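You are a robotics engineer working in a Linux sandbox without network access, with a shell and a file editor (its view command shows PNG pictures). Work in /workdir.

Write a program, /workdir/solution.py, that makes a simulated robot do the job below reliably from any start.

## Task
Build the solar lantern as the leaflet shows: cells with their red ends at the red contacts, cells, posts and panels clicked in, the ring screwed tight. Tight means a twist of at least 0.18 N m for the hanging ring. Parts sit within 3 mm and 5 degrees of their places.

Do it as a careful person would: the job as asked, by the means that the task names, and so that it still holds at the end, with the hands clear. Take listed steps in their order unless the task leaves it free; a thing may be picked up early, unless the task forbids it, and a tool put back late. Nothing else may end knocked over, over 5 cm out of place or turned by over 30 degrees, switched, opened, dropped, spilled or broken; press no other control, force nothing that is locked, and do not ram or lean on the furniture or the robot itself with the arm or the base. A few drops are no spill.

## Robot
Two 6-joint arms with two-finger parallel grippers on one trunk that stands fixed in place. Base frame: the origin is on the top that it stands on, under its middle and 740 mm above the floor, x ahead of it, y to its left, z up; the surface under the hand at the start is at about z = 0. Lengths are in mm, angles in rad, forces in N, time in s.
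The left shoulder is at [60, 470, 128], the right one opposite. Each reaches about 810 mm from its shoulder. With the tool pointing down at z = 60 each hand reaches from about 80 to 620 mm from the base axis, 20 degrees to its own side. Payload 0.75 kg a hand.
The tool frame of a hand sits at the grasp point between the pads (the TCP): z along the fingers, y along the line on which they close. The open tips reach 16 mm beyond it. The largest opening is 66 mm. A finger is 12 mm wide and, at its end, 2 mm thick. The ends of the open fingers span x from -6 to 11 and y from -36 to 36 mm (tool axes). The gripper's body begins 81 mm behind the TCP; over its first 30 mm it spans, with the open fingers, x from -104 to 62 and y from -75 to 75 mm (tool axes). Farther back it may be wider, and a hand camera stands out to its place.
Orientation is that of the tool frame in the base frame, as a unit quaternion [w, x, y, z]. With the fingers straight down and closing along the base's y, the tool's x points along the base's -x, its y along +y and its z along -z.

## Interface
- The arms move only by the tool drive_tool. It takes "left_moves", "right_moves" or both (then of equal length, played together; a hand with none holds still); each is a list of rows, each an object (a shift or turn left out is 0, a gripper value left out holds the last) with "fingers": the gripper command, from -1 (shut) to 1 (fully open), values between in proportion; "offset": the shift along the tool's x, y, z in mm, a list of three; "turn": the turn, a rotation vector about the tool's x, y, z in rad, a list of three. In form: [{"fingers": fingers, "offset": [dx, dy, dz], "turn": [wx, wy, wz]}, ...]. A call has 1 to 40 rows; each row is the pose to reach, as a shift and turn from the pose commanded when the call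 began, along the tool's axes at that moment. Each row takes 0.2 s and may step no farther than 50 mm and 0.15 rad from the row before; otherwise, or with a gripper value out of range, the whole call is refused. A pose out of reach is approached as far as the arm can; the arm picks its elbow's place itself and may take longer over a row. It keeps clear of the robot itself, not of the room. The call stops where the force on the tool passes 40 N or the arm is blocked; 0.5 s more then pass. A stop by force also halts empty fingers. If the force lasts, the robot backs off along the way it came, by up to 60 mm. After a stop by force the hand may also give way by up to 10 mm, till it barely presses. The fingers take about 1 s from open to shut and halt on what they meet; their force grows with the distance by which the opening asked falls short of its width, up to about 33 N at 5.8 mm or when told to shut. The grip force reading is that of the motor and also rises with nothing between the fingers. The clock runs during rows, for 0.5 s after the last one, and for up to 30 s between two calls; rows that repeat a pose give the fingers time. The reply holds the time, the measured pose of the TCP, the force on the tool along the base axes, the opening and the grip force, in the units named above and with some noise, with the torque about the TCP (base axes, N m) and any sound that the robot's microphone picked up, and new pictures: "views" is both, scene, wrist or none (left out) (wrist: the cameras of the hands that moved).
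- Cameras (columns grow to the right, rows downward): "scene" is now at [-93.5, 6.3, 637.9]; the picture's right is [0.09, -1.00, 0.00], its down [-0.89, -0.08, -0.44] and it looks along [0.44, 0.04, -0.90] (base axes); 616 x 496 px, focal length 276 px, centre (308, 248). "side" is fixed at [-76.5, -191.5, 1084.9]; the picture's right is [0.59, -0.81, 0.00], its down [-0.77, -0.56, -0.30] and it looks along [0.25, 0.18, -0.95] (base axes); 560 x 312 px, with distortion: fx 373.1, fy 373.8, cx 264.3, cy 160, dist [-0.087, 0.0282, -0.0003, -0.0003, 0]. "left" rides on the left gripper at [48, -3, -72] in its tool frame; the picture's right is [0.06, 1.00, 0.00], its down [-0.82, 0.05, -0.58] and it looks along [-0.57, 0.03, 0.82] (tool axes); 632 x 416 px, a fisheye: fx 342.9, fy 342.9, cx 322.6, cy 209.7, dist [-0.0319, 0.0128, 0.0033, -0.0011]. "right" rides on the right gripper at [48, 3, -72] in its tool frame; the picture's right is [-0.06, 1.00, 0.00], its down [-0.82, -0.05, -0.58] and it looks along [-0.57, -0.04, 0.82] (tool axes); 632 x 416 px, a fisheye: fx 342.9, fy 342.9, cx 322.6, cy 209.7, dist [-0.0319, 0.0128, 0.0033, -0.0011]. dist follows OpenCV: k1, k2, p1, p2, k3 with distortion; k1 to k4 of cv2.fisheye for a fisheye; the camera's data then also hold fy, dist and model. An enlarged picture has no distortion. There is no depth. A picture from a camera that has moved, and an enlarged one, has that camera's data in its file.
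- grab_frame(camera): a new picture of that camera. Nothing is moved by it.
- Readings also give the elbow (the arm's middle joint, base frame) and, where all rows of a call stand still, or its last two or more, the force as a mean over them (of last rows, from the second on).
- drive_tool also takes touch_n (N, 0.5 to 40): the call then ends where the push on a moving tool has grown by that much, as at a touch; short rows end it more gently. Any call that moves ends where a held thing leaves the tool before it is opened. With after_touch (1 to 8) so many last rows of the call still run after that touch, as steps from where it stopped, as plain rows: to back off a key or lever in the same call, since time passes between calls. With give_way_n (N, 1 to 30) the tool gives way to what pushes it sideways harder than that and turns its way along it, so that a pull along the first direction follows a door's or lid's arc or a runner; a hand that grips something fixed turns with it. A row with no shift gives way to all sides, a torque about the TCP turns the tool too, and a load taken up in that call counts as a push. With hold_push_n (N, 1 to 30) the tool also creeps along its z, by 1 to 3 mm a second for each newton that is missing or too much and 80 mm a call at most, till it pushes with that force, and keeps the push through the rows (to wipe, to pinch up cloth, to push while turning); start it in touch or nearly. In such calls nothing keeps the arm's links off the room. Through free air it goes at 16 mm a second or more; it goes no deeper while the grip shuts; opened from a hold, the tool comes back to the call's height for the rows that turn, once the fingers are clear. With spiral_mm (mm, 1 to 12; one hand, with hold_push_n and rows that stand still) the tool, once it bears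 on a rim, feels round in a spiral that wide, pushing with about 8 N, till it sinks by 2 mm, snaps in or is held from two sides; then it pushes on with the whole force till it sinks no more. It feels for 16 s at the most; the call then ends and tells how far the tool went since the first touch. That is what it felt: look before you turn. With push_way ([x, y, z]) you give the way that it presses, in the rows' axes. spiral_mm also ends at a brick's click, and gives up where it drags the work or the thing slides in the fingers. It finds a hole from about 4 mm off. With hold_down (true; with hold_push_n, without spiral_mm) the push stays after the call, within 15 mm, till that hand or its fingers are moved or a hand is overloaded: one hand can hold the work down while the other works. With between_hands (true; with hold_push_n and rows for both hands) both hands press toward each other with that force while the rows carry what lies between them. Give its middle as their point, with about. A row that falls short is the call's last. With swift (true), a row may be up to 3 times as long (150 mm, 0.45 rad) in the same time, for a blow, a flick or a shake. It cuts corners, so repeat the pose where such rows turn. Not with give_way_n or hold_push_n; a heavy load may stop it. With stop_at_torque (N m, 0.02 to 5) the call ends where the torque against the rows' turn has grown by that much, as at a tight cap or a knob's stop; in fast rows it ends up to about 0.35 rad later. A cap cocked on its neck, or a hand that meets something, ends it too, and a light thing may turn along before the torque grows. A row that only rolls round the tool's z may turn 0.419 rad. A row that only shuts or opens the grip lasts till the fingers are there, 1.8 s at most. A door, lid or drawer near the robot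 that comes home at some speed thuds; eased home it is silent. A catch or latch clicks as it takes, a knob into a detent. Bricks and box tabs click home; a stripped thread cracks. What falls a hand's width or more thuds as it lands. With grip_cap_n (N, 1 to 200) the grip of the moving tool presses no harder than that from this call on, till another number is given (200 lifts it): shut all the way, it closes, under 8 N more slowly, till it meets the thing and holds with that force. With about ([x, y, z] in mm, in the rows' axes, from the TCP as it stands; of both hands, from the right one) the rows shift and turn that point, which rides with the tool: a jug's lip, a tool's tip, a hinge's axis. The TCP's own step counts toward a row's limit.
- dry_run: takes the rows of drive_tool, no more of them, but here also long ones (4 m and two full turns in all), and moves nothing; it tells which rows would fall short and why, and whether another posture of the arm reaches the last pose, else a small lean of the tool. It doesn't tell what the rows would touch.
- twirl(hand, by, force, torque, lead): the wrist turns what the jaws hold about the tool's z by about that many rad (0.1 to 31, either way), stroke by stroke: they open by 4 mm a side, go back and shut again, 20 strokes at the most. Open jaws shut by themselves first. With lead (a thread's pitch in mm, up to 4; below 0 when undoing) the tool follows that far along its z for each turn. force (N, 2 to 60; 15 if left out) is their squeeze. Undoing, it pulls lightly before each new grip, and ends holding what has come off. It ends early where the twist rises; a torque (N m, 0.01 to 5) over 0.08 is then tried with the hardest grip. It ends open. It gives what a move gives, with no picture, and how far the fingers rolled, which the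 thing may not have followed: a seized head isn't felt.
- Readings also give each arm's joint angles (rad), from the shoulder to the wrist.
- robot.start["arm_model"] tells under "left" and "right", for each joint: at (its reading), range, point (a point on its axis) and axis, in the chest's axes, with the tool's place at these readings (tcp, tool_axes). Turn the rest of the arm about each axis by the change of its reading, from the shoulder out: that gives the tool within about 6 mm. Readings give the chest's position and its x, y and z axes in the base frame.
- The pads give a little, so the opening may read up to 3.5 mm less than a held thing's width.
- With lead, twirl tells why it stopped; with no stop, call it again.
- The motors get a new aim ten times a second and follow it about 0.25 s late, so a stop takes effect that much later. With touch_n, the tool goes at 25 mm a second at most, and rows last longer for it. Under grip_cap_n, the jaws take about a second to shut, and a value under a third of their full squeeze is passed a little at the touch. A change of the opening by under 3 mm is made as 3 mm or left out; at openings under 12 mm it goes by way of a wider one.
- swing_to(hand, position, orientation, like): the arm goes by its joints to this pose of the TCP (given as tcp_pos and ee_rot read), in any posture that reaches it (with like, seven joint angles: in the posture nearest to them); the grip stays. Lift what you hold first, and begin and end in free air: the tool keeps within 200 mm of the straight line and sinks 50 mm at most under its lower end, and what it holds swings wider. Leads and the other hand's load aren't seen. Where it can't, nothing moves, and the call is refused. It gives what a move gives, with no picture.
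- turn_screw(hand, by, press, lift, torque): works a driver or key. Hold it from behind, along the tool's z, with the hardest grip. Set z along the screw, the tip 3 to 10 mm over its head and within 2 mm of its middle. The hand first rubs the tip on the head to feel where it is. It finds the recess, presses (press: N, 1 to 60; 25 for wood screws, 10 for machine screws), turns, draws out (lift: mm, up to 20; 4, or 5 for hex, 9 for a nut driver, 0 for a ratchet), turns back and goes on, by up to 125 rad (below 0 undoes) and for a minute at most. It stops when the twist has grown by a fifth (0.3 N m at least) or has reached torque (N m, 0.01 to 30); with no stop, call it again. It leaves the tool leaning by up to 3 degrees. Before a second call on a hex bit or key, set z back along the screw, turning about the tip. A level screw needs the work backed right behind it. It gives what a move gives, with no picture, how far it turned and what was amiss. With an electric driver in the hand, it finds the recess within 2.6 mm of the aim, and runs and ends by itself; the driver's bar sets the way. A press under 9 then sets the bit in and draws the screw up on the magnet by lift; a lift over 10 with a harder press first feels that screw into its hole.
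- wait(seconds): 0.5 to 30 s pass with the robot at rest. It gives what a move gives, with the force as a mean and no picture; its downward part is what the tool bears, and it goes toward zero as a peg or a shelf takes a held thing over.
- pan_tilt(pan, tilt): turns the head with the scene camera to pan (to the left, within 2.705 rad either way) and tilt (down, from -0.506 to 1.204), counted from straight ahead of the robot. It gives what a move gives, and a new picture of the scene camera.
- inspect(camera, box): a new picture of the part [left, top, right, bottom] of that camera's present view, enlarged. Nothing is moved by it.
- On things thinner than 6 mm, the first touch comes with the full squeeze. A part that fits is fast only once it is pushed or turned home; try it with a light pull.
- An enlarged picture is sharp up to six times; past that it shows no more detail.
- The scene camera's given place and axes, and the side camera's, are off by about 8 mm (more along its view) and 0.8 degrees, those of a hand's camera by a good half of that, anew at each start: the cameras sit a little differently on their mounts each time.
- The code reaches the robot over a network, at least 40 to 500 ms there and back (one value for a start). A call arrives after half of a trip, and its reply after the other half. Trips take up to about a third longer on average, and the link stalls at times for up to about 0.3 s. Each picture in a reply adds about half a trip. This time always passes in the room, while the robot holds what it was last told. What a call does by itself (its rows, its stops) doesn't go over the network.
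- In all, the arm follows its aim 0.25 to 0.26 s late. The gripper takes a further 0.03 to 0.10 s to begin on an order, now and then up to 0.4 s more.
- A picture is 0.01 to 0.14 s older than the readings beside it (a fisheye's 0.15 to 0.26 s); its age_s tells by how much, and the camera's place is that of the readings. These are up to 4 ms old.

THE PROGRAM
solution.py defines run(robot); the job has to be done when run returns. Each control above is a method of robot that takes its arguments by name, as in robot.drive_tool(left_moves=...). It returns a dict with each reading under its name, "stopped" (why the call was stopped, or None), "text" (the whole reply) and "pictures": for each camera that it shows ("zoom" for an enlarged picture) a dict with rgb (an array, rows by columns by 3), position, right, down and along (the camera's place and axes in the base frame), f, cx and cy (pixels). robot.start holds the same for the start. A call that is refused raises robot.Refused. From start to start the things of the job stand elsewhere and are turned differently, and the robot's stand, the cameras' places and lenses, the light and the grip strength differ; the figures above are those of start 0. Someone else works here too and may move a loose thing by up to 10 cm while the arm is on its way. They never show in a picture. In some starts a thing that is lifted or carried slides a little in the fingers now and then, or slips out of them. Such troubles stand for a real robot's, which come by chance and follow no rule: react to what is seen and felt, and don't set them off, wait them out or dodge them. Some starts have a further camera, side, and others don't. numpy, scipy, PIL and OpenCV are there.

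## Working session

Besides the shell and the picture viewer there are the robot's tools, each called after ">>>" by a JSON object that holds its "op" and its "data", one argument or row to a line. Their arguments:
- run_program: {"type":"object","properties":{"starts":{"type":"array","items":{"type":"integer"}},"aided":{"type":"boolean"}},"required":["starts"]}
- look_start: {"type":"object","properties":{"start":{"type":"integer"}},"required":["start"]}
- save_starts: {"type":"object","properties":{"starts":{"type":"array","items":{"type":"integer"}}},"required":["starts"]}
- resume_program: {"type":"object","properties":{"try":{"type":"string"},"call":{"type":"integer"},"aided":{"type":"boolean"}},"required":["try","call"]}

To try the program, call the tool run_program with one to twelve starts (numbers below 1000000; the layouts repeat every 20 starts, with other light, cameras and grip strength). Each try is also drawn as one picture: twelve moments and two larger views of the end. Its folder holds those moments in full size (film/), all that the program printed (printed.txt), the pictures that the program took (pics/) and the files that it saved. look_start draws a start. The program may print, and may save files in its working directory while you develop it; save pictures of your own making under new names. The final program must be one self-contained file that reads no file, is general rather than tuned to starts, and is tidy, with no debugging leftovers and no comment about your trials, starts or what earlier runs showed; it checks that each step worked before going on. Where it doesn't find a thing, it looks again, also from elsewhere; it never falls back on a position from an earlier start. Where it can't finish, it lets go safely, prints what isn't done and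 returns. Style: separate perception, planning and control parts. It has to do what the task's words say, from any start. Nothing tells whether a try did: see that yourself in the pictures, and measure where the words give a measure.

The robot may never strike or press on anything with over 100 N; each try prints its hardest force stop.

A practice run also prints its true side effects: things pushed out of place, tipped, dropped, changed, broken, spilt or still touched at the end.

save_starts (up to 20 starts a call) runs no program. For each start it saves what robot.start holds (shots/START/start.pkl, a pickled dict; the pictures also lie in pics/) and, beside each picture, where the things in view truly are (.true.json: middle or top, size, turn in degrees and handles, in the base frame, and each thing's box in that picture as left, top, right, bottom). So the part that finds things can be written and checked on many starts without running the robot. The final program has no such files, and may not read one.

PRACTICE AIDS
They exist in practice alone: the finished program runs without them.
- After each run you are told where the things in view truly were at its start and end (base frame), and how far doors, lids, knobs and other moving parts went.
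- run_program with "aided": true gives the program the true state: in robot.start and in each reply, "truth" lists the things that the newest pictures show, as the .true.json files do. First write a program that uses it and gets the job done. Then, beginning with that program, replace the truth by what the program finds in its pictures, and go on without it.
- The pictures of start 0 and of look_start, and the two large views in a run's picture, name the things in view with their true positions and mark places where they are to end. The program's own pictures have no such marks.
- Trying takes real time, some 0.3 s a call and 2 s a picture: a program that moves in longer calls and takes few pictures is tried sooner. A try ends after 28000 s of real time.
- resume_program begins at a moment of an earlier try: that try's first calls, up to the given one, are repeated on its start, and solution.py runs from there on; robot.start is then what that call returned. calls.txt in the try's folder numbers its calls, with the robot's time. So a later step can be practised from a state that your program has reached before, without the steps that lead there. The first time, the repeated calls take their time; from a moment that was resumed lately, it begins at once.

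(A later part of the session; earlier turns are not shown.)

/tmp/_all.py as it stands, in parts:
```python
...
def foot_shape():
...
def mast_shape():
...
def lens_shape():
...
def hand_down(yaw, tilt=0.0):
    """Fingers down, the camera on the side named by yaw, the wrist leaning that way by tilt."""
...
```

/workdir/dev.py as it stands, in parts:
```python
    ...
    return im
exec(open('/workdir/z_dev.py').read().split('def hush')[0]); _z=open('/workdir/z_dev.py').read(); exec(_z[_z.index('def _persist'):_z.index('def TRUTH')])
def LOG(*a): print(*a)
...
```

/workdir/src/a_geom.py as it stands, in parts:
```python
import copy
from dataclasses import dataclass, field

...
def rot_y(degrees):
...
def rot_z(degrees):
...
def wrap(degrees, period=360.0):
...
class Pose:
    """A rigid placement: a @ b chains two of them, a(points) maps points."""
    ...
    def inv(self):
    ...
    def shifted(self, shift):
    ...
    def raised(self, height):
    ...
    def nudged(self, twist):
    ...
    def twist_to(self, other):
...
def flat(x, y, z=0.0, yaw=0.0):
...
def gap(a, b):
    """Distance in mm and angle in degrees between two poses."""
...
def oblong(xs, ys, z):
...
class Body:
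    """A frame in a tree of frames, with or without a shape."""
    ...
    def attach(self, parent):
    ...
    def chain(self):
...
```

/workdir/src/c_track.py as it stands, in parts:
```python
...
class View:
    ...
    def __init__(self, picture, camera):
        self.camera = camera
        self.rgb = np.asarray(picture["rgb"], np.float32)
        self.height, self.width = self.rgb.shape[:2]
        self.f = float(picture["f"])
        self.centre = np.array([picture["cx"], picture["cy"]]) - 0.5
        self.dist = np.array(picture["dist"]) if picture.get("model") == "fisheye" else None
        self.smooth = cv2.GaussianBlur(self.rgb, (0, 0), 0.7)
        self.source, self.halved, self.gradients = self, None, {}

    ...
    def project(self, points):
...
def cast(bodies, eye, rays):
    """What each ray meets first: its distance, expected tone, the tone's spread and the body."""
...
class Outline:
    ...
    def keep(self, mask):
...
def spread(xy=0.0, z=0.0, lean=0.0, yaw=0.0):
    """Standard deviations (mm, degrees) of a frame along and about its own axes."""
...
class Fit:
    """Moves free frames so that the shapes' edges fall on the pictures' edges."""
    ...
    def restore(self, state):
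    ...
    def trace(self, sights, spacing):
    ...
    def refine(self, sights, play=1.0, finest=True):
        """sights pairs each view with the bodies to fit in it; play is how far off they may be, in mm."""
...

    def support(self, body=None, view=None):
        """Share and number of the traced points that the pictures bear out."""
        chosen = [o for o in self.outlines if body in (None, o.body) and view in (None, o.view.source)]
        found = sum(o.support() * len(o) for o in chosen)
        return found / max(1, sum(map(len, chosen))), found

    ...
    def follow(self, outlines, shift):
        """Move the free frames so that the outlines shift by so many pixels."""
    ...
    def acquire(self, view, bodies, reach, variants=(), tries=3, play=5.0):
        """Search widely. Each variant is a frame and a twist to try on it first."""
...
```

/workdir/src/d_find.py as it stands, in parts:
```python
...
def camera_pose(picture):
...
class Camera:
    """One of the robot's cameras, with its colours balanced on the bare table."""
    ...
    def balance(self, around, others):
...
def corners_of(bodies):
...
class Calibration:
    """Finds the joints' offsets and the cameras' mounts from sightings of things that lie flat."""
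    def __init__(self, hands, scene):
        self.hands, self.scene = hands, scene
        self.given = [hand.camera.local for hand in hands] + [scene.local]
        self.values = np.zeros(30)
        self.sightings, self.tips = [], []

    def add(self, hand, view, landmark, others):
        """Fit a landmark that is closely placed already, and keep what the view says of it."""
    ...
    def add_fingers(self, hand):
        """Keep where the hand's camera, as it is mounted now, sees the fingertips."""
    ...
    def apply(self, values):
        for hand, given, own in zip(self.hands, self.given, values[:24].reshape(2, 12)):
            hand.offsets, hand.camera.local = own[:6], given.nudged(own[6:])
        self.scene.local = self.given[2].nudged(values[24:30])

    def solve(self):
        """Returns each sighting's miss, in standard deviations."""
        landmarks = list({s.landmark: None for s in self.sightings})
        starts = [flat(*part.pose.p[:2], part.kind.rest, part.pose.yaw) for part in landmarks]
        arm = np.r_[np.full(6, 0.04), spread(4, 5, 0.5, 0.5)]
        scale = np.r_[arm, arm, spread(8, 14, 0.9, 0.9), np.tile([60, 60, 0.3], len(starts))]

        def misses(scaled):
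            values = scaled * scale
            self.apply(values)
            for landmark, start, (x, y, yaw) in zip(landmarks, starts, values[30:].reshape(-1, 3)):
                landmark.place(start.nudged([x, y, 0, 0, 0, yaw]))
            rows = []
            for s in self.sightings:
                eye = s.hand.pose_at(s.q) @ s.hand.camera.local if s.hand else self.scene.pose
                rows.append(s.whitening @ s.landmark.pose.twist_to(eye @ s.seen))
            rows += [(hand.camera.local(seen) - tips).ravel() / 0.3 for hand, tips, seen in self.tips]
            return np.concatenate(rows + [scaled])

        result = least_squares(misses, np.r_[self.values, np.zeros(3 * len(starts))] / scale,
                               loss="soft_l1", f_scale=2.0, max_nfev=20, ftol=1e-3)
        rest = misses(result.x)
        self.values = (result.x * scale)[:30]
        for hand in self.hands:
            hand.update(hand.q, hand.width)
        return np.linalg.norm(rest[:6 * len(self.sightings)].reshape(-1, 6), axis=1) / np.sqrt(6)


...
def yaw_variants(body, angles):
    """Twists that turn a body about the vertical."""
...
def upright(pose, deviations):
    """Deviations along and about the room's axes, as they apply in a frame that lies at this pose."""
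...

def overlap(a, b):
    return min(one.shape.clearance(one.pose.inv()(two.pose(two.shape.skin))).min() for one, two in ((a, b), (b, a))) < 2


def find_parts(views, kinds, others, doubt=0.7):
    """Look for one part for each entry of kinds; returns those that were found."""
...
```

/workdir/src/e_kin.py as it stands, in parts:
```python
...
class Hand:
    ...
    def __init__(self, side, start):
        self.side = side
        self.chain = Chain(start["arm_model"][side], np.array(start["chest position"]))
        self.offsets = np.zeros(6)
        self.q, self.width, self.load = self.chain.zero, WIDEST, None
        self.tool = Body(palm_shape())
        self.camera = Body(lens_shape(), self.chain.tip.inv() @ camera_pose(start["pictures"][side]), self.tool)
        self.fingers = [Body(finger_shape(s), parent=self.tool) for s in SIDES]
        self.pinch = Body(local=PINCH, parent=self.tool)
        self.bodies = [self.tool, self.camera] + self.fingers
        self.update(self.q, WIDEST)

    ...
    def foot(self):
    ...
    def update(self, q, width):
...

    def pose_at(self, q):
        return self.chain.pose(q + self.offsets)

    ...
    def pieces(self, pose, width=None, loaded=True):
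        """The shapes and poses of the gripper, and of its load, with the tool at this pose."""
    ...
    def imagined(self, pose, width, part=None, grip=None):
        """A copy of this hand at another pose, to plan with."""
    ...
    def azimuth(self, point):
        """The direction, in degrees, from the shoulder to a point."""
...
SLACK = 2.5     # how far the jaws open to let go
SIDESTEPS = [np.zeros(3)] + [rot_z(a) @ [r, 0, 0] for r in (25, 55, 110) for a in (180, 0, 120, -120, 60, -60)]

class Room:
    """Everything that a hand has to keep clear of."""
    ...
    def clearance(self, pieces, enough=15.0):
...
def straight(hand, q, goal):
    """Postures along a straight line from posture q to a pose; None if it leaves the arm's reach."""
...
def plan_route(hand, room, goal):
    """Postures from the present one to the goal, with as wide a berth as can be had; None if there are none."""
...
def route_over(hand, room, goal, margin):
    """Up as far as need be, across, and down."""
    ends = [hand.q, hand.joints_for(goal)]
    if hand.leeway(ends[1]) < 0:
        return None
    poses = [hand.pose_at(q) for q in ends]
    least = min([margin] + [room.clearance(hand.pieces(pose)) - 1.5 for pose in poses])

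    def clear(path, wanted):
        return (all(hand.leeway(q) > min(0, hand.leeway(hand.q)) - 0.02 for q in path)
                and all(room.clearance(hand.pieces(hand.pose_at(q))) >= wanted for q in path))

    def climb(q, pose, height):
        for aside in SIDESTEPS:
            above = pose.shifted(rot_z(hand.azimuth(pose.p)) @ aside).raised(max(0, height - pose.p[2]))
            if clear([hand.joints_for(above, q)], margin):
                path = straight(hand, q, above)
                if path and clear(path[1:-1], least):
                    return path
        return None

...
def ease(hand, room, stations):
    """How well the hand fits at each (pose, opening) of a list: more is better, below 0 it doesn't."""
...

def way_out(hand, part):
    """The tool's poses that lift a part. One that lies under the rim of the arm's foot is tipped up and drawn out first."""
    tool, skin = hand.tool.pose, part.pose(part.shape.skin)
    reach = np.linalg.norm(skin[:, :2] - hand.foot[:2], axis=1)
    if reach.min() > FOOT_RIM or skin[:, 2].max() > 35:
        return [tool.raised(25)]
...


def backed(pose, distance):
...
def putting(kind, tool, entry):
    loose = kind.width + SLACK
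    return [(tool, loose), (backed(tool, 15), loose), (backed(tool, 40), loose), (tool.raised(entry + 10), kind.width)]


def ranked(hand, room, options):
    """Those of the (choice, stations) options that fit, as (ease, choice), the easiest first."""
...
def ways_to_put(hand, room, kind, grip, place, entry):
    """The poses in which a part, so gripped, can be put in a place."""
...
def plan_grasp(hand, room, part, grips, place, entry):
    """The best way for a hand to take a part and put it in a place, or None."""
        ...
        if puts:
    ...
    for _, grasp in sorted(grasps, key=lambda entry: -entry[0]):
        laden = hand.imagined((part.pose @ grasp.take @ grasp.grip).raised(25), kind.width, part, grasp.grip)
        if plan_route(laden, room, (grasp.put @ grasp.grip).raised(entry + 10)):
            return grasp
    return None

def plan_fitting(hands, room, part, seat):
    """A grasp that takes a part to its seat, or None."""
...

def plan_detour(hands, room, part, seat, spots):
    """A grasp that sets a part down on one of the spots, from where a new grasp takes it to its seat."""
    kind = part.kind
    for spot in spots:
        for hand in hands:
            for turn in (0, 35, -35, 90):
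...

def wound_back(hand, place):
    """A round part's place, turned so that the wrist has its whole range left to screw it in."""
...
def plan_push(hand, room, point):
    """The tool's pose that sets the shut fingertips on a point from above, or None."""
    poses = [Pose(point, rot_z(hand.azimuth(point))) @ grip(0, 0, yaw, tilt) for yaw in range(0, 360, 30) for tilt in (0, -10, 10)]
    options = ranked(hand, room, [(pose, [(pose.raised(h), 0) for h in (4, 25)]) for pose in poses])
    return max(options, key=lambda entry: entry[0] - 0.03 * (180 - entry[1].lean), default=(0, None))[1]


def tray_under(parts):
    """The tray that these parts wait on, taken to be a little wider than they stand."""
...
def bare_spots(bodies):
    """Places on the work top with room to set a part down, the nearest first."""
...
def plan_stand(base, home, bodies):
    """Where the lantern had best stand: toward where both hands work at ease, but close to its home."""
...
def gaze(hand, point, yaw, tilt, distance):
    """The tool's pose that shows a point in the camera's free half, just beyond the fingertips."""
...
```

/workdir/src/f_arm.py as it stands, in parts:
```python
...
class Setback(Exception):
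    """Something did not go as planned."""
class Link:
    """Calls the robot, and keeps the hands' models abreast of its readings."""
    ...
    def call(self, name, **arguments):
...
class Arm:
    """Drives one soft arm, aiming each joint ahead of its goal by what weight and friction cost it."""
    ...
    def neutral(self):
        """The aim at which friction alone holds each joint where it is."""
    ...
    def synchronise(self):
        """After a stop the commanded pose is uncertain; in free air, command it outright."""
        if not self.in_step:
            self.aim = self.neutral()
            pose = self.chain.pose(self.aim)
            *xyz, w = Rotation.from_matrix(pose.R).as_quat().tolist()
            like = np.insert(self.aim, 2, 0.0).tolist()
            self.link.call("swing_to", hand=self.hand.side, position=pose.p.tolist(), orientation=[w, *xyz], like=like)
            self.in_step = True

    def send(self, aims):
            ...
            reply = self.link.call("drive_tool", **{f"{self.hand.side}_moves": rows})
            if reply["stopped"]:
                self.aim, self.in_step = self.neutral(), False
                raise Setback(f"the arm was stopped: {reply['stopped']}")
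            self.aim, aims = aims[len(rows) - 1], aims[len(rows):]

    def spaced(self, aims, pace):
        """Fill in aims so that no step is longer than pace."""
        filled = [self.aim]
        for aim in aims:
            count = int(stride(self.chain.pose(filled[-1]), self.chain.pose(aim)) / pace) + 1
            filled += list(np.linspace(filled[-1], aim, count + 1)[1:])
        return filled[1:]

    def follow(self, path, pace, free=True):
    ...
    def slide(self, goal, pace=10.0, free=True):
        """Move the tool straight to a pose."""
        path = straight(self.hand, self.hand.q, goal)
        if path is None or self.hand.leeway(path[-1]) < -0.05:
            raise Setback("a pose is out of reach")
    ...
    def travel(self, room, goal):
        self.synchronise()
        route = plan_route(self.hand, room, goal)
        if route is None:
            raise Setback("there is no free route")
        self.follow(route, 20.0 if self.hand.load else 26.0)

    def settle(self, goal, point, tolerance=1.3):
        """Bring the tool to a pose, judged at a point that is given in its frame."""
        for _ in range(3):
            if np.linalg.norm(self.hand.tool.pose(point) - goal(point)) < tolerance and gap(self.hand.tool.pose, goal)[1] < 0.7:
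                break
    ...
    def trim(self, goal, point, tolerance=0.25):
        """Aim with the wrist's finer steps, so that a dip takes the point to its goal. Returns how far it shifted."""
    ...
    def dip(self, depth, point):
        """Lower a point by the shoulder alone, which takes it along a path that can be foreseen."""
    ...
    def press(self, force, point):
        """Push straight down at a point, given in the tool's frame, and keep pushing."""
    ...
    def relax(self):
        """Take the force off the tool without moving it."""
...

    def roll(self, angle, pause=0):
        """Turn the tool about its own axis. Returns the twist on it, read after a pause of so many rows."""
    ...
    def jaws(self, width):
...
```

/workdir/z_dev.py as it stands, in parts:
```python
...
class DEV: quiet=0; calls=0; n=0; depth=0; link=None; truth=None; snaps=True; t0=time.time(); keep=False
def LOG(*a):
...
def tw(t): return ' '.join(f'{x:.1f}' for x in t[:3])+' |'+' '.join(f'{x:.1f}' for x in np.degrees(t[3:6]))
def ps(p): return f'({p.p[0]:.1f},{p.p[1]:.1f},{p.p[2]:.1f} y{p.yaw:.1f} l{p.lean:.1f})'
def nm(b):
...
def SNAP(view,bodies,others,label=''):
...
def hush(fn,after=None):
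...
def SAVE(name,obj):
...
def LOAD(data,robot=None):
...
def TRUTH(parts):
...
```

```bash
cd /workdir && python3 - <<'E'
def sub(f,a,b,n=1):
    s=open(f).read(); assert a in s,(f,a); open(f,'w').write(s.replace(a,b) if n==0 else s.replace(a,b,n))
e='src/e_kin.py'
sub(e,'''        self.camera = Body(lens_shape(), self.chain.tip.inv() @ camera_pose(start["pictures"][side]), self.tool)
''','''        self.mount = self.chain.tip.inv() @ camera_pose(start["pictures"][side])
        self.camera = Body(lens_shape(), self.mount, self.tool)
''')
sub(e,'''    def pose_at(self, q):
''','''    def drop(self):
        """The load has gone; till it is seen again it is taken to lie below."""
        part, pose = self.load, self.load.pose
        self.load, part.parent, part.local = None, None, flat(*pose.p[:2], part.kind.rest, pose.yaw)

    def pose_at(self, q):
''')
sub(e,'for a in (180, 0, 120, -120, 60, -60)]','for a in (180, 135, -135, 0, 90, -90, 45, -45)]')
sub(e,'''    least = min([margin] + [room.clearance(hand.pieces(pose)) - 1.5 for pose in poses])

''','''
''')
sub(e,'''    def climb(q, pose, height):
''','''    def climb(q, pose, height):
        least = min(margin, room.clearance(hand.pieces(pose)) - 1.5)
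''')
sub(e,'''        if plan_route(laden, room, (grasp.put @ grasp.grip).raised(entry + 10)):
''','''        if plan_route(laden, room, (grasp.put @ grasp.grip).raised(entry + kind.hover)):
''')
sub(e,'(tool.raised(entry + 10), kind.width)]','(tool.raised(entry + kind.hover), kind.width)]')
sub(e,'''        laden = hand.imagined((part.pose @ grasp.take @ grasp.grip).raised(25), kind.width, part, grasp.grip)
''','''        lift = max(25, headroom(room, part))
        laden = hand.imagined((part.pose @ grasp.take @ grasp.grip).raised(lift), kind.width, part, grasp.grip)
''')
sub(e,'''        if plan_route(laden, room''','''        if laden.q is not None and plan_route(laden, room''')
sub(e,'''def way_out(hand, part):''','''def headroom(room, part):
    """How far a part has to rise to be clear of everything."""
    return next((h for h in range(0, 160, 10) if room.clearance([(part.shape, part.pose.raised(h))]) > 4), 0)


def way_out(hand, part):''')
sub(e,'''def plan_detour(''','''def plan_approach(hand, room, seat):
    """The seat, turned so that the part in the hand can be brought to it with the most ease; None if it can't."""
    kind = hand.load.kind
    ways = [wound_back(hand, pose) if kind is RING else pose
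            for _, pose in ways_to_put(hand, room, kind, hand.grip, seat, kind.entry)]
    return next((pose for pose in ways if plan_route(hand, room, pose.raised(kind.entry + kind.hover) @ hand.grip)), None)


def plan_detour(''')
sub(e,'''    poses = [Pose(point, rot_z(hand.azimuth(point))) @ grip(0, 0, yaw, tilt) for yaw in range(0, 360, 30) for tilt in (0, -10, 10)]
    options = ranked(hand, room, [(pose, [(pose.raised(h), 0) for h in (4, 25)]) for pose in poses])
    return max(options, key=lambda entry: entry[0] - 0.03 * (180 - entry[1].lean), default=(0, None))[1]
''','''    for tilt in (0, 12, 24):
        leans = [rot_z(a) @ rot_y(tilt) @ rot_z(-a) for a in range(0, 360, 45 if tilt else 360)]
        poses = [Pose(point, lean) @ grip(0, 0, hand.azimuth(point) + yaw) for lean in leans for yaw in range(0, 360, 45)]
        for _, pose in ranked(hand, room, [(pose, [(pose.raised(h), 0) for h in (6, 20)]) for pose in poses])[:3]:
            if plan_route(hand, room, pose.raised(20)):
                return pose
    return None
''')
sub(e,'''def plan_detour(hands, room, part, seat, spots):
    """A grasp that sets a part down on one of the spots, from where a new grasp takes it to its seat."""
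    kind = part.kind
    for spot in spots:
''','''def plan_detour(hands, room, part, seat, spots):
    """A grasp that sets a part down on one of the spots, from where a new grasp takes it to its seat."""
    kind = part.kind
    for spot in spots if kind.stand is not None else ():
''')
sub(e,'''def wound_back(''','''def plan_rest(hand, room, spots):
    """A place on one of the spots where the part in the hand can be set down, or None."""
    kind = hand.load.kind
    for spot in spots:
        place = flat(*spot, kind.stand or 0, hand.load.pose.yaw)
        for _, pose in ways_to_put(hand, room, kind, hand.grip, place, 0):
            if plan_route(hand, room, pose.raised(10) @ hand.grip):
                return pose
    return None


def wound_back(''')
sub('src/d_find.py','[hand.camera.local for hand in hands] + [scene.local]\n        self.values = np.zeros(30)\n','[hand.mount for hand in hands] + [scene.local]\n        self.values = np.zeros(30)\n        self.apply(self.values)\n')
sub('src/d_find.py','''            hand.offsets, hand.camera.local = own[:6], given.nudged(own[6:])
''','''            hand.offsets, hand.camera.local = own[:6], given.nudged(own[6:])
            hand.update(hand.q, hand.width)
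''')
sub('src/d_find.py','''        for hand in self.hands:
            hand.update(hand.q, hand.width)
        return''','''        return''')
a='src/f_arm.py'
sub(a,'''            if reply["stopped"]:
                self.aim, self.in_step = self.neutral(), False
                raise Setback(f"the arm was stopped: {reply['stopped']}")
            self.aim, aims = aims[len(rows) - 1], aims[len(rows):]
''','''            self.aim, aims = aims[len(rows) - 1], aims[len(rows):]
            stopped, load = reply["stopped"], self.hand.load
            if stopped:
                self.aim, self.in_step = self.hand.q, False
            if load and ("left the tool" in (stopped or "") or self.hand.width < max(load.kind.width - 5.5, 0.5)):
                self.hand.drop()
                raise Setback(f"the {load.kind.name} slipped out of the fingers")
            if stopped:
                raise Setback(f"the arm was {stopped}")
''')
sub(a,'''            self.aim = self.neutral()
            pose = self.chain.pose(self.aim)
''','''            self.in_step, aim = True, self.neutral()
            pose = self.chain.pose(aim)
''')
sub(a,'np.insert(self.aim, 2, 0.0)','np.insert(aim, 2, 0.0)')
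sub(a,'''like=like)
            self.in_step = True
''','''like=like)
            self.aim = aim
''')
sub(a,'''        path = straight(self.hand, self.hand.q, goal)
''','''        self.synchronise()
        path = straight(self.hand, self.hand.q, goal)
''')
sub(a,'''    def roll(self, angle, pause=0):''','''    def roll_left(self):
        """How much farther the tool can turn about its own axis."""
        return self.chain.limits[5, 1] - 0.2 - self.chain.handedness * self.hand.q[5]

    def roll(self, angle, pause=0):''')
E
cat > src/g_bench.py <<'E'


# ---------------------------------------------------------------- the bench: what stands where

HEAD_POSES = [(0, 1.15), (0.15, 1.05), (-0.15, 1.2)]
# Camera's side (from the direction of reach), tilt and distance of the looks that calibrate an arm.
CALIBRATION_LOOKS = [(180, 0, 300), (140, 25, 280), (90, 15, 250), (50, -20, 260), (-20, -45, 240), (-70, -15, 250),
                     (-110, 20, 250), (-170, 30, 250)]
IN_GRIP = np.r_[1.5, 0.4, 1.5, np.radians([1.0, 2.5, 1.5])]
SLID_IN_GRIP = np.r_[5, 0.4, 5, np.radians([1.0, 10, 3])]
SURE = 0.45     # the share of an outline that a picture has to bear out


class Bench:
    """The robot's knowledge of the work top, and the looks that keep it true."""

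    def __init__(self, robot):
        self.link = Link(robot)
        self.hands = self.link.hands
        self.arms = {hand: Arm(self.link, hand) for hand in self.hands}
        self.eyes = {hand: Camera(self.link, hand.side, hand.camera) for hand in self.hands}
        self.fixtures = [Body(foot_shape(), Pose(hand.foot)) for hand in self.hands] + [Body(mast_shape(), flat(22, 0))]
        self.scene = self.calibration = self.base = self.home = None
        self.parts, self.trays = [], []

    def everything(self):
        return self.fixtures + self.parts + [body for hand in self.hands for body in hand.bodies]

    def lantern(self, kinds=None):
        return [part for part in self.parts if self.base in part.chain() and (kinds is None or part.kind in kinds)]

    def loose(self, kind=None):
        return [part for part in self.parts if part.parent is None and part is not self.base and kind in (None, part.kind)]

    def seated(self, kind, seat):
        """The part that sits in a seat, or None."""
        return next((part for part in self.lantern([kind]) if np.linalg.norm((part.local.p - seat.p)[:2]) < 1), None)

    def missing(self):
        """The kinds of the parts that are yet to be found."""
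        missing = [kind for kind, _ in STEPS]
        for part in self.parts:
            if part.kind in missing:
                missing.remove(part.kind)
        return missing

    def surroundings(self, part):
        """All that stands on the work top, but for one part and what it bears."""
        return [body for body in self.fixtures + self.parts if part not in body.chain()]

    def room(self, hand):
        return Room([body for body in self.everything() if hand.tool not in body.chain()])

    def park(self, hand):
        place = hand.foot * [0, 0.9, 0] + [340, 0, 240]
        if np.linalg.norm(hand.tool.pose.p - place) > 40:
            self.arms[hand].travel(self.room(hand), Pose(place, hand_down(hand.azimuth(place) + 180)))

    def make_way(self, hand):
        for other in self.hands:
            if other is not hand:
                self.park(other)

    def look(self, hand, points=None, margin=12):
        """A picture by a hand's camera, once the arm has come to rest."""
        self.link.call("wait", seconds=0.5)
        return self.eyes[hand].view(points, margin)

    def tiles(self):
        """Enlarged pictures by the scene camera that cover the work top."""
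        return [self.scene.view(np.vstack([oblong((-30, 340), (y - 170, y + 170), z) for z in (0, 100)]), 0)
                for y in (-250, 0, 250)]

    def prepare(self, attempt):
        """Calibrate the cameras and the arms on the larger parts, and find the rest."""
        self.make_way(None)
        pan, tilt = HEAD_POSES[attempt % len(HEAD_POSES)]
        picture = self.link.call("pan_tilt", pan=pan, tilt=tilt)["pictures"]["scene"]
        self.scene = Camera(self.link, "scene", Body(local=camera_pose(picture)))
        self.calibration = Calibration(self.hands, self.scene.body)
        self.parts, self.fixtures = [], self.fixtures[:3]
        self.scene.balance([200, 0, 0], self.everything())
        self.parts = find_parts(self.tiles(), [BASE, DECK, ROOF], self.everything(), doubt=12)
        self.base = next((part for part in self.parts if part.kind is BASE), None)
        if not self.base:
            raise Setback("the base is not in sight")
        for part in self.parts:
            self.calibration.add(None, self.scene.view(corners_of([part])), part, self.everything())
        self.calibration.solve()
        leaflet = find_parts([self.scene.view()], [LEAFLET], self.everything(), doubt=4)
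        if not leaflet and attempt < len(HEAD_POSES):
            raise Setback("the leaflet is not in sight")
        self.fixtures += leaflet
        for hand in self.hands:
            self.calibrate(hand)
        tiles = self.tiles()
        for part in self.parts:
            placed = part.local
            if max(confirm(view, part, self.everything()) for view in facing(tiles, part)) < 0.35 or gap(placed, part.local)[0] > 5:
                raise Setback(f"the {part.kind.name} moved while the arms were calibrated")
            part.local = placed
        self.parts += find_parts(tiles, self.missing(), self.everything())
        sides = [[part for part in self.loose() if part.pose.p[1] * side > 0] for side in SIDES]
        self.trays = [tray_under(parts) for parts in sides if parts]
        self.home = self.base.pose

    def calibrate(self, hand):
        Fit({hand.camera: spread(4, 4, 0.3, 0.3)}, hand.bodies).acquire(self.look(hand), hand.fingers, 40, play=3)
        self.calibration.add_fingers(hand)
        for look in CALIBRATION_LOOKS:
            self.take_bearing(hand, self.base, *look)
        for part in self.loose():
            if abs(part.pose.p[1] - hand.foot[1]) < 350:
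                self.take_bearing(hand, part, -150, -10, 220)
        self.park(hand)
        misses = [miss for s, miss in zip(self.calibration.sightings, self.calibration.solve()) if s.hand is hand]
        if len(misses) < 5 or np.median(misses) > 3:
            raise Setback(f"the {hand.side} arm's sightings don't agree")

    def take_bearing(self, hand, landmark, yaw, tilt, distance):
        """Add a hand's look at a landmark to the calibration, if the hand can get there."""
        point = landmark.pose([0, 0, 45])
        route = plan_route(hand, self.room(hand), gaze(hand, point, hand.azimuth(point) + yaw, tilt, distance))
        if not route:
            return
        self.arms[hand].go(route)
        known = sum(s.hand is hand for s in self.calibration.sightings)
        if known == 0:
            self.eyes[hand].balance(point, self.everything())
        placed = landmark.local
        if known < 3:
            Fit({hand.tool: spread(25, 25, 4, 4)}, self.everything()).acquire(self.look(hand), [landmark], 110)
            landmark.place(hand.pose_at(hand.q) @ hand.tool.pose.inv() @ landmark.pose)
            hand.update(hand.q, hand.width)
        view = self.look(hand, corners_of([landmark]), 20)
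        fit = Fit({landmark: spread(4, 4, 0.7, 1)}, self.everything()).refine([(view, [landmark])], 4.0)
        if fit.support()[0] > SURE:
            self.calibration.add(hand, view, landmark, self.everything())
        landmark.local = placed
        self.calibration.solve()

    def track(self, view, bodies, frame, near, far, reach, variants=()):
        """Fit a frame near where it is believed to be, or up to reach mm off if that suits the picture clearly better.

        Returns how well the picture bears it out."""
        believed = frame.local
        close = Fit({frame: near}, self.everything()).refine([(view, bodies)], 1.7 * near[:3].max()).support()
        fitted, frame.local = frame.local, believed
        pixels = reach * view.f / np.linalg.norm(bodies[0].centre - view.camera.pose.p)
        wide = Fit({frame: far}, self.everything()).acquire(view, bodies, pixels, variants, tries=2).support()
        if wide[0] > close[0] + 0.05 and wide[1] > close[1]:
            return wide[0]
        frame.local = fitted
        return close[0]

    def locate(self, hand, part):
        """Fit a part that the hand is about to take."""
        view, believed, turning = self.look(hand, corners_of([part]), 35), part.local, part.kind.period > 0
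        near, far = (upright(part.pose, s) for s in (spread(2.4, 0.7, 0.7, 4 * turning), spread(12, 5, 3, 12 * turning)))
        if self.track(view, [part], part, near, far, 20) < SURE or gap(believed, part.local)[0] > 14:
            part.local = believed
            raise Setback(f"the {part.kind.name} is not where it was seen")

    def check_grip(self, hand):
        """Fit the part in a hand."""
        view, believed = self.look(hand, corners_of([hand.load]), 30), hand.pinch.local
        swings = [(hand.pinch, np.radians([0, 0, 0, 0, angle, 0])) for angle in (-14, -7, 7, 14)]
        if self.track(view, [hand.load], hand.pinch, IN_GRIP, SLID_IN_GRIP, 10, swings) < 0.35:
            hand.pinch.local = believed
            raise Setback(f"the {hand.load.kind.name} is not seen in the fingers")

    def sight(self, hand, play, grip_too=False):
        """Fit the lantern under the part that a hand holds, by that hand's camera and the scene camera."""
        marks = self.lantern(hand.load.kind.marks)
        points = corners_of(marks + [hand.load])
        near = points[np.linalg.norm(points - hand.load.pose.p, axis=1) < 70]
        views = [self.look(hand, near, 25), self.scene.view(points)]
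        bodies, free = (marks + [hand.load], {hand.pinch: IN_GRIP / 2}) if grip_too else (marks, {})
        self.fit_lantern([(view, bodies) for view in views], play, free)

    def fit_lantern(self, sights, play, free):
        """Fit the lantern, along with other free frames."""
        self.base.local, mount = flat(*self.base.pose.p[:2], BASE.rest, self.base.pose.yaw), self.scene.body.local
        frames = {self.base: spread(play, 0.5, 0.15, play / 2), self.scene.body: spread(0.7, 1, 0.02, 0.03), **free}
        fit = Fit(frames, self.everything()).refine(sights, play)
        self.scene.body.local = mount
        if fit.support(*{body for _, bodies in sights for body in bodies if not set(free) & set(body.chain())})[0] < 0.55:
            fit.restore(fit.priors)
            raise Setback("the lantern is not where it was seen")
        return fit

    def check_seat(self, hand, part):
        """Make sure that a part that was let go sits in its seat; if not, it counts as loose again."""
        seat, bodies, turning = part.local, self.lantern(part.kind.marks + [part.kind]), part.kind.period > 0
        views = [self.look(hand, corners_of(bodies)), self.scene.view(corners_of(bodies))]
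        near = spread(1, 2, 2, 2 * turning)
        try:
            support = self.fit_lantern([(view, bodies) for view in views], 3.0, {part: near}).support(part)[0]
            off = np.linalg.norm(part.local(part.shape.vertices) - seat(part.shape.vertices), axis=1).max()
        finally:
            part.local = seat
        if support < SURE or off > 3:
            self.track(views[0], [part], part, near, spread(5, 25, 6, 8 * turning), 40)
            part.attach(None)
            raise Setback(f"the {part.kind.name} is not in its seat")

    def find_lantern(self):
        """Fit the lantern by the scene camera, though it may have been shifted or turned."""
        bodies, believed = self.lantern(), self.base.local
        view = self.scene.view(corners_of(bodies), 50)
        turned = yaw_variants(self.base, range(-40, 41, 10))
        if self.track(view, bodies, self.base, spread(2.4, 0.5, 0.15, 2), spread(70, 0.5, 0.15, 25), 115, turned) < SURE:
            self.base.local = believed
            raise Setback("the lantern is not in sight")

    def survey(self):
        """Find the loose parts anew, but for any that is caught in the lantern."""
        astray = [part for part in self.loose() if np.linalg.norm((part.centre - self.base.pose.p)[:2]) > 65]
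        self.parts = [part for part in self.parts if part not in astray]
        self.parts += find_parts(self.tiles(), self.missing(), self.everything())

    def search(self, kind):
        """Look over the work top with the hands' cameras till a loose part of this kind is found."""
        for hand in self.hands:
            self.make_way(hand)
            for x, share in itertools.product((230, 80), (0.7, 0.4, 0.1)):
                point = np.array([x, share * hand.foot[1], 0])
                route = plan_route(hand, self.room(hand), gaze(hand, point, hand.azimuth(point) + 180, 0, 290))
                if route:
                    self.arms[hand].go(route)
                    self.parts += find_parts([self.look(hand)], [kind], self.everything())
                if self.loose(kind):
                    return
        raise Setback(f"no {kind.name} is to be found")
E
cat > src/h_job.py <<'E'


# ---------------------------------------------------------------- the job

PATIENCE = 8            # setbacks in a row before the job is given up
TIGHT = 0.29            # N m more than it takes to run the ring down
SEAL_SPRING = 0.25      # N m per rad, once the ring bears on the seal
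PROBES = [np.zeros(3)] * 2 + [rot_z(a) @ [r, 0, 0] for r in (0.8, 1.5) for a in (0, 180, 90, -90)]


class Builder:
    """Takes the leaflet's steps in turn, and picks up the thread after a setback."""

    def __init__(self, bench):
        self.bench = bench
        self.done = self.setbacks = self.probes = 0
        self.unheard = 0    # clicks that are still owed after all pressing
        self.twists = []

    def build(self):
        while self.done < len(STEPS) and self.setbacks < PATIENCE:
            try:
                if self.setbacks:
                    self.recover()
                if not self.bench.home:
                    self.bench.prepare(self.setbacks)
                self.install(*STEPS[self.done])
                self.done, self.setbacks, self.probes = self.done + 1, 0, 0
            except Setback as setback:
                print(f"Step {self.done + 1}: {setback}.")
                self.setbacks += 1

    def finish(self):
        """Set down whatever is still held, and clear the hands."""
        for hand in self.bench.hands:
            for action in (self.put_away, self.withdraw, self.bench.park):
                with contextlib.suppress(Setback):
                    action(hand)

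    def recover(self):
        bench = self.bench
        for hand in bench.hands:
            part = hand.load
            if part and (part is bench.base or (self.setbacks % 3 == 0 and part.kind.stand is not None)):
                self.put_away(hand)
            if not hand.load:
                self.withdraw(hand)
                bench.park(hand)
        if bench.home:
            bench.find_lantern()
            if not any(hand.load for hand in bench.hands):
                bench.survey()

    def withdraw(self, hand):
        """Back an empty hand away from whatever it is close to."""
        arm = self.bench.arms[hand]
        if not hand.load and self.bench.room(hand).clearance(hand.pieces(hand.tool.pose)) < 12:
            arm.jaws(hand.width + 6)
            with contextlib.suppress(Setback):
                arm.slide(backed(hand.tool.pose, 30))

    def put_away(self, hand):
        """Set a held part down on the bare work top."""
        bench, part = self.bench, hand.load
        if part is bench.base:
            self.set_down(hand, flat(*part.pose.p[:2], BASE.rest, part.pose.yaw))
        elif part:
            self.draw_out(hand)
            place = plan_rest(hand, bench.room(hand), bare_spots(bench.surroundings(part) + bench.trays))
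            if place:
                self.carry(hand, place)

    def install(self, kind, seat):
        bench = self.bench
        part = bench.seated(kind, seat)
        if not part:
            hand = next((hand for hand in bench.hands if hand.load), None) or self.fetch(kind, seat)
            part = hand.load
            self.fasten(hand, self.insert(hand, seat))
            if not kind.click:
                bench.check_seat(hand, part)
        elif kind is RING and not self.tight():
            self.fasten(self.regrip(part), part.local)
        self.secure(part)

    def stand_lantern(self):
        """Set the lantern where both hands reach it with ease."""
        bench, base = self.bench, self.bench.base
        stand = plan_stand(base, bench.home, bench.surroundings(base) + bench.trays)
        if gap(stand, base.pose)[0] < 12 or bench.lantern([ROOF]):
            return
        hand = min(bench.hands, key=lambda hand: np.linalg.norm(hand.foot - base.pose.p))
        grasp = plan_grasp(hand, Room([b for b in bench.fixtures + bench.parts if b is not base]), base, BASE.grips, stand, 0)
        if grasp:
            self.grasp(base, grasp)
            arm = bench.arms[hand]
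            arm.slide(hand.tool.pose.raised(9), free=False)
            arm.slide(stand.raised(9) @ hand.grip, 6.0, free=False)
            self.set_down(hand, stand)
            views = [bench.look(hand, corners_of([base])), bench.scene.view(corners_of([base]))]
            bench.fit_lantern([(view, bench.lantern()) for view in views], 6.0, {})

    def fetch(self, kind, seat):
        """Take up a part, in a grip that serves to fit it. Returns the hand."""
        bench = self.bench
        self.stand_lantern()
        if not bench.loose(kind):
            bench.search(kind)
        part = min(bench.loose(kind), key=lambda part: abs(part.pose.p[1]))
        room, place = Room(bench.surroundings(part)), bench.base.pose @ seat
        grasp = plan_fitting(bench.hands, room, part, place)
        if not grasp:
            detour = plan_detour(bench.hands, room, part, place, bare_spots(bench.surroundings(part) + bench.trays))
            if detour:
                self.take(part, detour)
                self.carry(detour.hand, detour.put)
                grasp = plan_fitting(bench.hands, room, part, place)
        if not grasp:
            raise Setback(f"there is no way to take the {kind.name} to its seat")
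        self.take(part, grasp)
        return grasp.hand

    def regrip(self, part):
        """Take hold of a part where it sits. Returns the hand."""
        bench = self.bench
        grasp = plan_fitting(bench.hands, Room(bench.surroundings(part)), part, part.pose)
        if not grasp:
            raise Setback(f"there is no way to take hold of the {part.kind.name}")
        self.grasp(part, grasp)
        return grasp.hand

    def grasp(self, part, grasp):
        bench, hand, kind = self.bench, grasp.hand, part.kind
        arm = bench.arms[hand]
        bench.make_way(hand)
        part.local = part.local @ grasp.take
        arm.travel(bench.room(hand), backed(part.pose @ grasp.grip, 45))
        arm.jaws(WIDEST)
        bench.locate(hand, part)
        arm.jaws(kind.width + 12)
        goal = part.pose @ grasp.grip
        arm.slide(backed(goal, 20))
        arm.settle(goal, FINGERTIP)
        grip = grasp.grip.nudged(goal.twist_to(hand.tool.pose) * [1, 0, 1, 0, 1, 0])
        if not max(kind.width - 5, 0.5) < arm.jaws(0) < kind.width + 2:
            raise Setback(f"the grip missed the {kind.name}")
        hand.load, hand.pinch.local = part, PINCH
        part.parent, part.local = hand.pinch, PINCH.inv() @ grip.inv()

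    def take(self, part, grasp):
        self.grasp(part, grasp)
        for pose in way_out(grasp.hand, part):
            self.bench.arms[grasp.hand].slide(pose)
        self.draw_out(grasp.hand)
        self.bench.check_grip(grasp.hand)

    def draw_out(self, hand):
        """Lift a held part straight up till it is clear of everything."""
        rise = headroom(self.bench.room(hand), hand.load)
        if rise:
            self.bench.arms[hand].slide(hand.tool.pose.raised(rise), free=False)

    def carry(self, hand, place):
        self.bench.arms[hand].travel(self.bench.room(hand), place.raised(10) @ hand.grip)
        self.set_down(hand, place)

    def set_down(self, hand, place):
        arm = self.bench.arms[hand]
        arm.slide(place.raised(3) @ hand.grip, free=False)
        arm.slide(place.raised(-3) @ hand.grip, free=False)
        arm.relax()
        pose = hand.load.pose
        self.let_go(hand, None, flat(*pose.p[:2], place.p[2], pose.yaw))

    def let_go(self, hand, parent, local):
        arm, part = self.bench.arms[hand], hand.load
        arm.jaws(part.kind.width + (SLACK if part.kind.width > 10 else 8))
        hand.load, part.parent, part.local = None, parent, local
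        arm.slide(backed(hand.tool.pose, 40))
        arm.jaws(part.kind.width + 25)

    def insert(self, hand, seat):
        """Bring the held part down into its seat. Returns the seat, turned as the part lies in it."""
        bench, arm, part, kind = self.bench, self.bench.arms[hand], hand.load, hand.load.kind
        self.draw_out(hand)
        place = plan_approach(hand, bench.room(hand), bench.base.pose @ seat)
        if not place:
            raise Setback(f"the {kind.name} can't be fitted as it is held")
        seat = bench.base.pose.inv() @ place

        def goal(height):
            return (bench.base.pose @ seat).raised(height) @ hand.grip

        def offset():
            return part.pose.p - (bench.base.pose @ seat).p

        def align(height, probe):
            for _ in range(3):
                bench.sight(hand, 1.0)
                if arm.trim(goal(height).shifted(probe), hand.grip.inv().p) < 0.6:
                    break

        arm.travel(bench.room(hand), goal(kind.entry + kind.hover))
        bench.check_grip(hand)
        bench.sight(hand, 3.0, grip_too=True)
        arm.settle(goal(kind.entry + 3), hand.grip.inv().p)
        for _ in range(3):
            align(kind.entry, PROBES[self.probes % len(PROBES)])
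            self.probes += 1
            arm.dip(offset()[2] - max(kind.entry - 5, -3), hand.grip.inv().p)
            if offset()[2] < kind.entry - 2.5 or kind is PANEL:
                break
            arm.dip(offset()[2] - kind.entry - 3, hand.grip.inv().p)
        else:
            raise Setback(f"the {kind.name} doesn't enter")
        if kind in (DECK, ROOF):
            arm.slide(goal(9), free=False)
            align(4, np.zeros(3))
        # A pane is let go just short of its seat, since pushing it there would lever the posts.
        for height in (50, 20, 4) if kind in (WIDE_PANE, NARROW_PANE) else (-3,):
            arm.slide(goal(height), free=False)
        bench.sight(hand, 1.5)
        arm.relax()
        if offset()[2] > max(height, 0) + 6.5 or np.linalg.norm(offset()[:2]) > 5:
            raise Setback(f"the {kind.name} doesn't go home")
        return seat

    def fasten(self, hand, seat):
        """Click or screw the held part in, as it needs, and let go of it."""
        bench, part = self.bench, hand.load
        try:
            if part.kind is RING:
                self.screw(hand)
            elif part.kind.click:
                self.press_home(hand, hand.grip.inv().p, part.kind.click, self.clicks_due() + 1)
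        finally:
            if hand.load:
                pose = bench.base.pose.inv() @ part.pose
                self.let_go(hand, bench.base, flat(0, 0, pose.p[2], pose.yaw) if part.kind is RING else seat)

    def clicks_due(self):
        return sum(part.kind.click > 0 for part in self.bench.lantern()) - self.unheard

    def press_home(self, hand, point, hardest, clicks):
        """Press ever harder till the count of clicks is reached."""
        arm, start = self.bench.arms[hand], hand.tool.pose(point)
        for force in np.arange(6, hardest + 1, 4):
            if self.bench.link.clicks >= clicks or np.linalg.norm((hand.tool.pose(point) - start)[:2]) > 3.5:
                break
            arm.press(force, point)
        arm.relax()

    def secure(self, latest):
        """If a click is owed, press on the fits till it is heard; the part that was put in last comes first."""
        bench, link = self.bench, self.bench.link
        fits = [part for part in bench.lantern() if part is latest and part.kind.click or part.kind is POST]
        for part in sorted(fits, key=lambda part: np.linalg.norm(part.centre - latest.centre)):
            if link.clicks < self.clicks_due():
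                self.push(part)
        if link.clicks < self.clicks_due() and latest.kind.click and self.setbacks < 4:
            latest.attach(None)
            raise Setback(f"the {latest.kind.name} doesn't click")
        self.unheard += self.clicks_due() - link.clicks

    def push(self, part):
        """Press on a part, or on what covers it, with the shut fingertips."""
        bench = self.bench
        above = part.centre * [1, 1, 0] + [0, 0, 300]
        point = above - [0, 0, min(cast(bench.lantern(), above + [dx, 0, 0], np.array([[0, 0, -1.0]]))[0][0] for dx in (0, 2))]
        for hand in sorted(bench.hands, key=lambda hand: np.linalg.norm(hand.tool.pose.p - point)):
            arm = bench.arms[hand]
            bench.make_way(hand)
            arm.jaws(0)
            pose = plan_push(hand, bench.room(hand), point)
            if pose:
                arm.travel(bench.room(hand), pose.raised(20))
                arm.settle(pose.raised(5), FINGERTIP)
                arm.slide(pose.raised(-2), free=False)
                self.press_home(hand, FINGERTIP, part.kind.click, bench.link.clicks + 1)
                arm.slide(hand.tool.pose.raised(25))
                return

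    def rise(self):
        """By how much the ring's twist has grown over what it takes to run it down."""
        return self.twists[-1] - np.median(self.twists) if self.twists else 0.0

    def tight(self):
        return self.rise() > TIGHT

    def screw(self, hand):
        """Run the ring down, half a turn to a stroke, and tighten it while pressing the lantern to the work top."""
        arm, point = self.bench.arms[hand], hand.grip.inv().p
        turned = bearing = pressed = 0.0
        while not self.tight():
            if turned > 9 * 2 * np.pi or bearing > 2.4:
                raise Setback("the ring doesn't get tight")
            if arm.roll_left() < 0.1:
                arm.relax()
                arm.jaws(50)
                arm.roll(-np.pi)
                arm.jaws(0)
                pressed = 0.0
            force = 12 + 4 * min(self.setbacks, 3) if self.rise() > 0.08 else 4
            if force > pressed:
                arm.press(force, point)
                pressed = force
            step = min(arm.roll_left(), np.clip((TIGHT + 0.02 - self.rise()) / SEAL_SPRING, 0.1, 0.8))
            self.twists.append(arm.roll(step, pause=5))
            turned, bearing = turned + step, (bearing + step) * (self.rise() > 0.12)
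        arm.relax()


def run(robot):
    builder = Builder(Bench(robot))
    builder.build()
    builder.finish()
    undone = [kind.name for kind, _ in STEPS[builder.done:]]
    if undone:
        print("Not done: " + ", ".join(undone) + ".")
    if builder.unheard > 0:
        print(f"{builder.unheard} of the click fits did not take.")
    if not undone and builder.unheard <= 0:
        print("The lantern is built.")
E
python3 - <<'E'
def sub(f,a,b,n=1):
    s=open(f).read(); assert a in s,(f,a); open(f,'w').write(s.replace(a,b) if n==0 else s.replace(a,b,n))
sub('/workdir/src/a_geom.py','import copy\n','import contextlib\nimport copy\nimport itertools\n')
sub('/workdir/src/f_arm.py','''        self.synchronise()
        route = plan_route(self.hand, room, goal)
        if route is None:
            raise Setback("there is no free route")
        self.follow(route, 20.0 if self.hand.load else 26.0)
''','''        self.synchronise()
        route = plan_route(self.hand, room, goal)
        if route is None:
            raise Setback("there is no free route")
        self.go(route)

    def go(self, route):
        self.synchronise()
        self.follow(route, 20.0 if self.hand.load else 26.0)
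''')
sub('/workdir/src/c_track.py','''    def support(self, body=None, view=None):
        """Share and number of the traced points that the pictures bear out."""
        chosen = [o for o in self.outlines if body in (None, o.body) and view in (None, o.view.source)]
''','''    def support(self, *bodies):
        """Share and number of the traced points, of all bodies or of those named, that the pictures bear out."""
        chosen = [o for o in self.outlines if o.body in bodies or not bodies]
''')
sub('/workdir/src/c_track.py','self.source, self.halved, self.gradients = self, None, {}','self.halved, self.gradients = None, {}')
sub('/workdir/src/d_find.py','''def overlap(a, b):''','''def facing(views, body):
    """The view that shows a body nearest to its middle."""
    return min(views, key=lambda view: np.linalg.norm(view.project(body.centre) - [view.width / 2, view.height / 2]))


def overlap(a, b):''')
sub('/workdir/src/g_bench.py','max(confirm(view, part, self.everything()) for view in facing(tiles, part)) < 0.35','confirm(facing(tiles, part), part, self.everything()) < 0.35')
sub('/workdir/z_dev.py','''for n in vars(Builder):
    if not n.startswith('_'): trace(Builder,n)''','''for n in vars(Builder):
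    if not n.startswith('_') and n not in('build','rise','tight','clicks_due','draw_out','stand_lantern'): trace(Builder,n)
confirm_=confirm
def confirm(*a):
    r=hush(confirm_)(*a)
    if not DEV.quiet: LOG('confirm',nm(a[1]),ps(a[1].pose),round(r,2))
    return r
_track=Bench.track
def track(s,view,bodies,frame,*a):
    was=frame.local; fits=[]; keep=Fit.support
    def sup(f,*b): r=keep(f,*b); fits.append((f,r)); return r
    Fit.support=sup
    try: r=hush(_track)(s,view,bodies,frame,*a)
    finally: Fit.support=keep
    LOG('track',nm(bodies[0]),[SNAP(view,bodies,s.everything(),'track')],'%.2f/%.0f wide %.2f/%.0f'%(*fits[0][1],*fits[-1][1]),'WIDE' if r!=fits[0][1][0] else '',nm(frame),tw(was.twist_to(frame.local)))
    return r
Bench.track=track''')
E
cat > x_job.py <<'E'
def TT(*names):
    T=DEV.truth or []; T=T['things'] if isinstance(T,dict) else T; B=[x for x in T if 'base' in x['name']]
    if not B: return
    B=flat(*B[0]['centre'][:2],0,B[0]['yaw']); f=lambda x:B.inv()(x['centre'])[:2]
    LOG('TRUE base',ps(B),'; '.join(f"{x['name']} {f(x).round(0)} z{x['foot_top_z'][0]} y{wrap(x['yaw']-B.yaw):.0f} t{x['tilt']}" for x in T if names[0] in x['name'] and np.abs(f(x)).max()<60))
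STATE=None; STOP=18
class Stop(Exception): pass
_install,_recover,_prepare=Builder.install,Builder.recover,Bench.prepare
def install(job,kind,seat):
    if not job.setbacks: SAVE(f'state{job.done}.pkl',(job,DEV.calls))
    if job.done>=STOP: raise Stop
    LOG('=== STEP',job.done,'call',DEV.calls,'real',round(time.time()-DEV.t0),'setbacks',job.setbacks)
    _install(job,kind,seat); LOG('clicks',job.bench.link.clicks); TT(kind.name.split()[-1].lower())
def recover(job):
    SAVE(f'state{job.done}r{job.setbacks}.pkl',(job,DEV.calls)); LOG(f'=== STEP {job.done}r{job.setbacks} call',DEV.calls); _recover(job)
def prepare(b,n):
    try: _prepare(b,n)
    finally: LOG('cal',getattr(DEV,'cal',None))
    TRUTH(b.parts)
Builder.install,Builder.recover,Bench.prepare=install,recover,prepare
def run(robot):
    if STATE: job,DEV.calls=LOAD(zlib.decompress(base64.b85decode(STATE)),robot); DEV.bench=job.bench; DEV.link=job.bench.link
    else: DEV.bench=Bench(robot); job=Builder(DEV.bench)
    try:
        job.build(); job.finish(); job.bench.scene.view(corners_of(job.bench.lantern())); TT('')
    except Stop: pass
    except Exception: LOG(traceback.format_exc()); print(traceback.format_exc()[-400:])
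    print('done',job.done,'unheard',job.unheard); LOG('end call',DEV.calls,'real',round(time.time()-DEV.t0))
E
python3 build.py z_dev.py x_job.py && python3 -m pyflakes solution.py 2>&1 | head; cat t_plan.py
```

```text
2280 lines
python3.13: No module named pyflakes
exec(open('/workdir/dev.py').read())
NAMES={BASE:'lantern base',DECK:'lantern deck',ROOF:'lantern roof',COLUMN:'led column',CONE:'mirror cone',SEAL:'red seal',CELL:'lantern cell',POST:'corner post',WIDE_PANE:'wide frosted pane',NARROW_PANE:'narrow frosted pane',RING:'ring',PANEL:'panel'}
def world(st):
    S=pickle.load(open(f'shots/{st}/start.pkl','rb')); T=json.load(open(glob.glob(f'shots/{st}/pics/*scene.true.json')[0])); T=T['things'] if isinstance(T,dict) else T
    T=T+[dict(name='ring',centre=[75,-330,0],yaw=-90),dict(name='panel',centre=[22,-192,0],yaw=-90),dict(name='panel',centre=[22,-308,0],yaw=-90)]
    parts=[Part(k,flat(*x['centre'][:2],k.rest,x['yaw'])) for k in NAMES for x in T if x['name']==NAMES[k]]
    return [Hand(s,S) for s in('left','right')],parts
if __name__=='__main__':
  for arg in sys.argv[1:]:
    st,*at=map(int,arg.split(','))
    hands,parts=world(st); base=parts[0]; fix=[Body(foot_shape(),Pose(h.foot)) for h in hands]+[Body(mast_shape(),flat(22,0)),Body(leaflet_shape(),flat(345,0))]
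    if at: base.local=flat(at[0],at[1],1,at[2] if len(at)>2 else base.pose.yaw)
    out=[]; t=time.time()
    for kind,seat in STEPS:
        part=min([p for p in parts if p.kind is kind and p.parent is None],key=lambda p:abs(p.pose.p[1]))
        room=Room([p for p in parts+fix if p is not part])
        if kind is RING: part.local=flat(110,-70,0,-90)
        g=plan_fitting(hands,room,part,base.pose@seat)
        if g:
            q=g.hand.joints_for((g.put@g.grip).raised(kind.entry+3))
            out.append(f'{kind.name[:2]}{g.hand.side[0]}{q[2]:.1f}')
        else: out.append('NONE-'+kind.name[:3])
        part.parent=base; part.local=seat
    print(st,ps(base.pose),' '.join(out),f'{time.time()-t:.0f}s')Traceback (most recent call last):
  File "<stdin>", line 34, in <module>
  File "<stdin>", line 2, in sub
AssertionError: ('/workdir/z_dev.py', "for n in vars(Builder):\n    if not n.startswith('_'): trace(Builder,n)")
```

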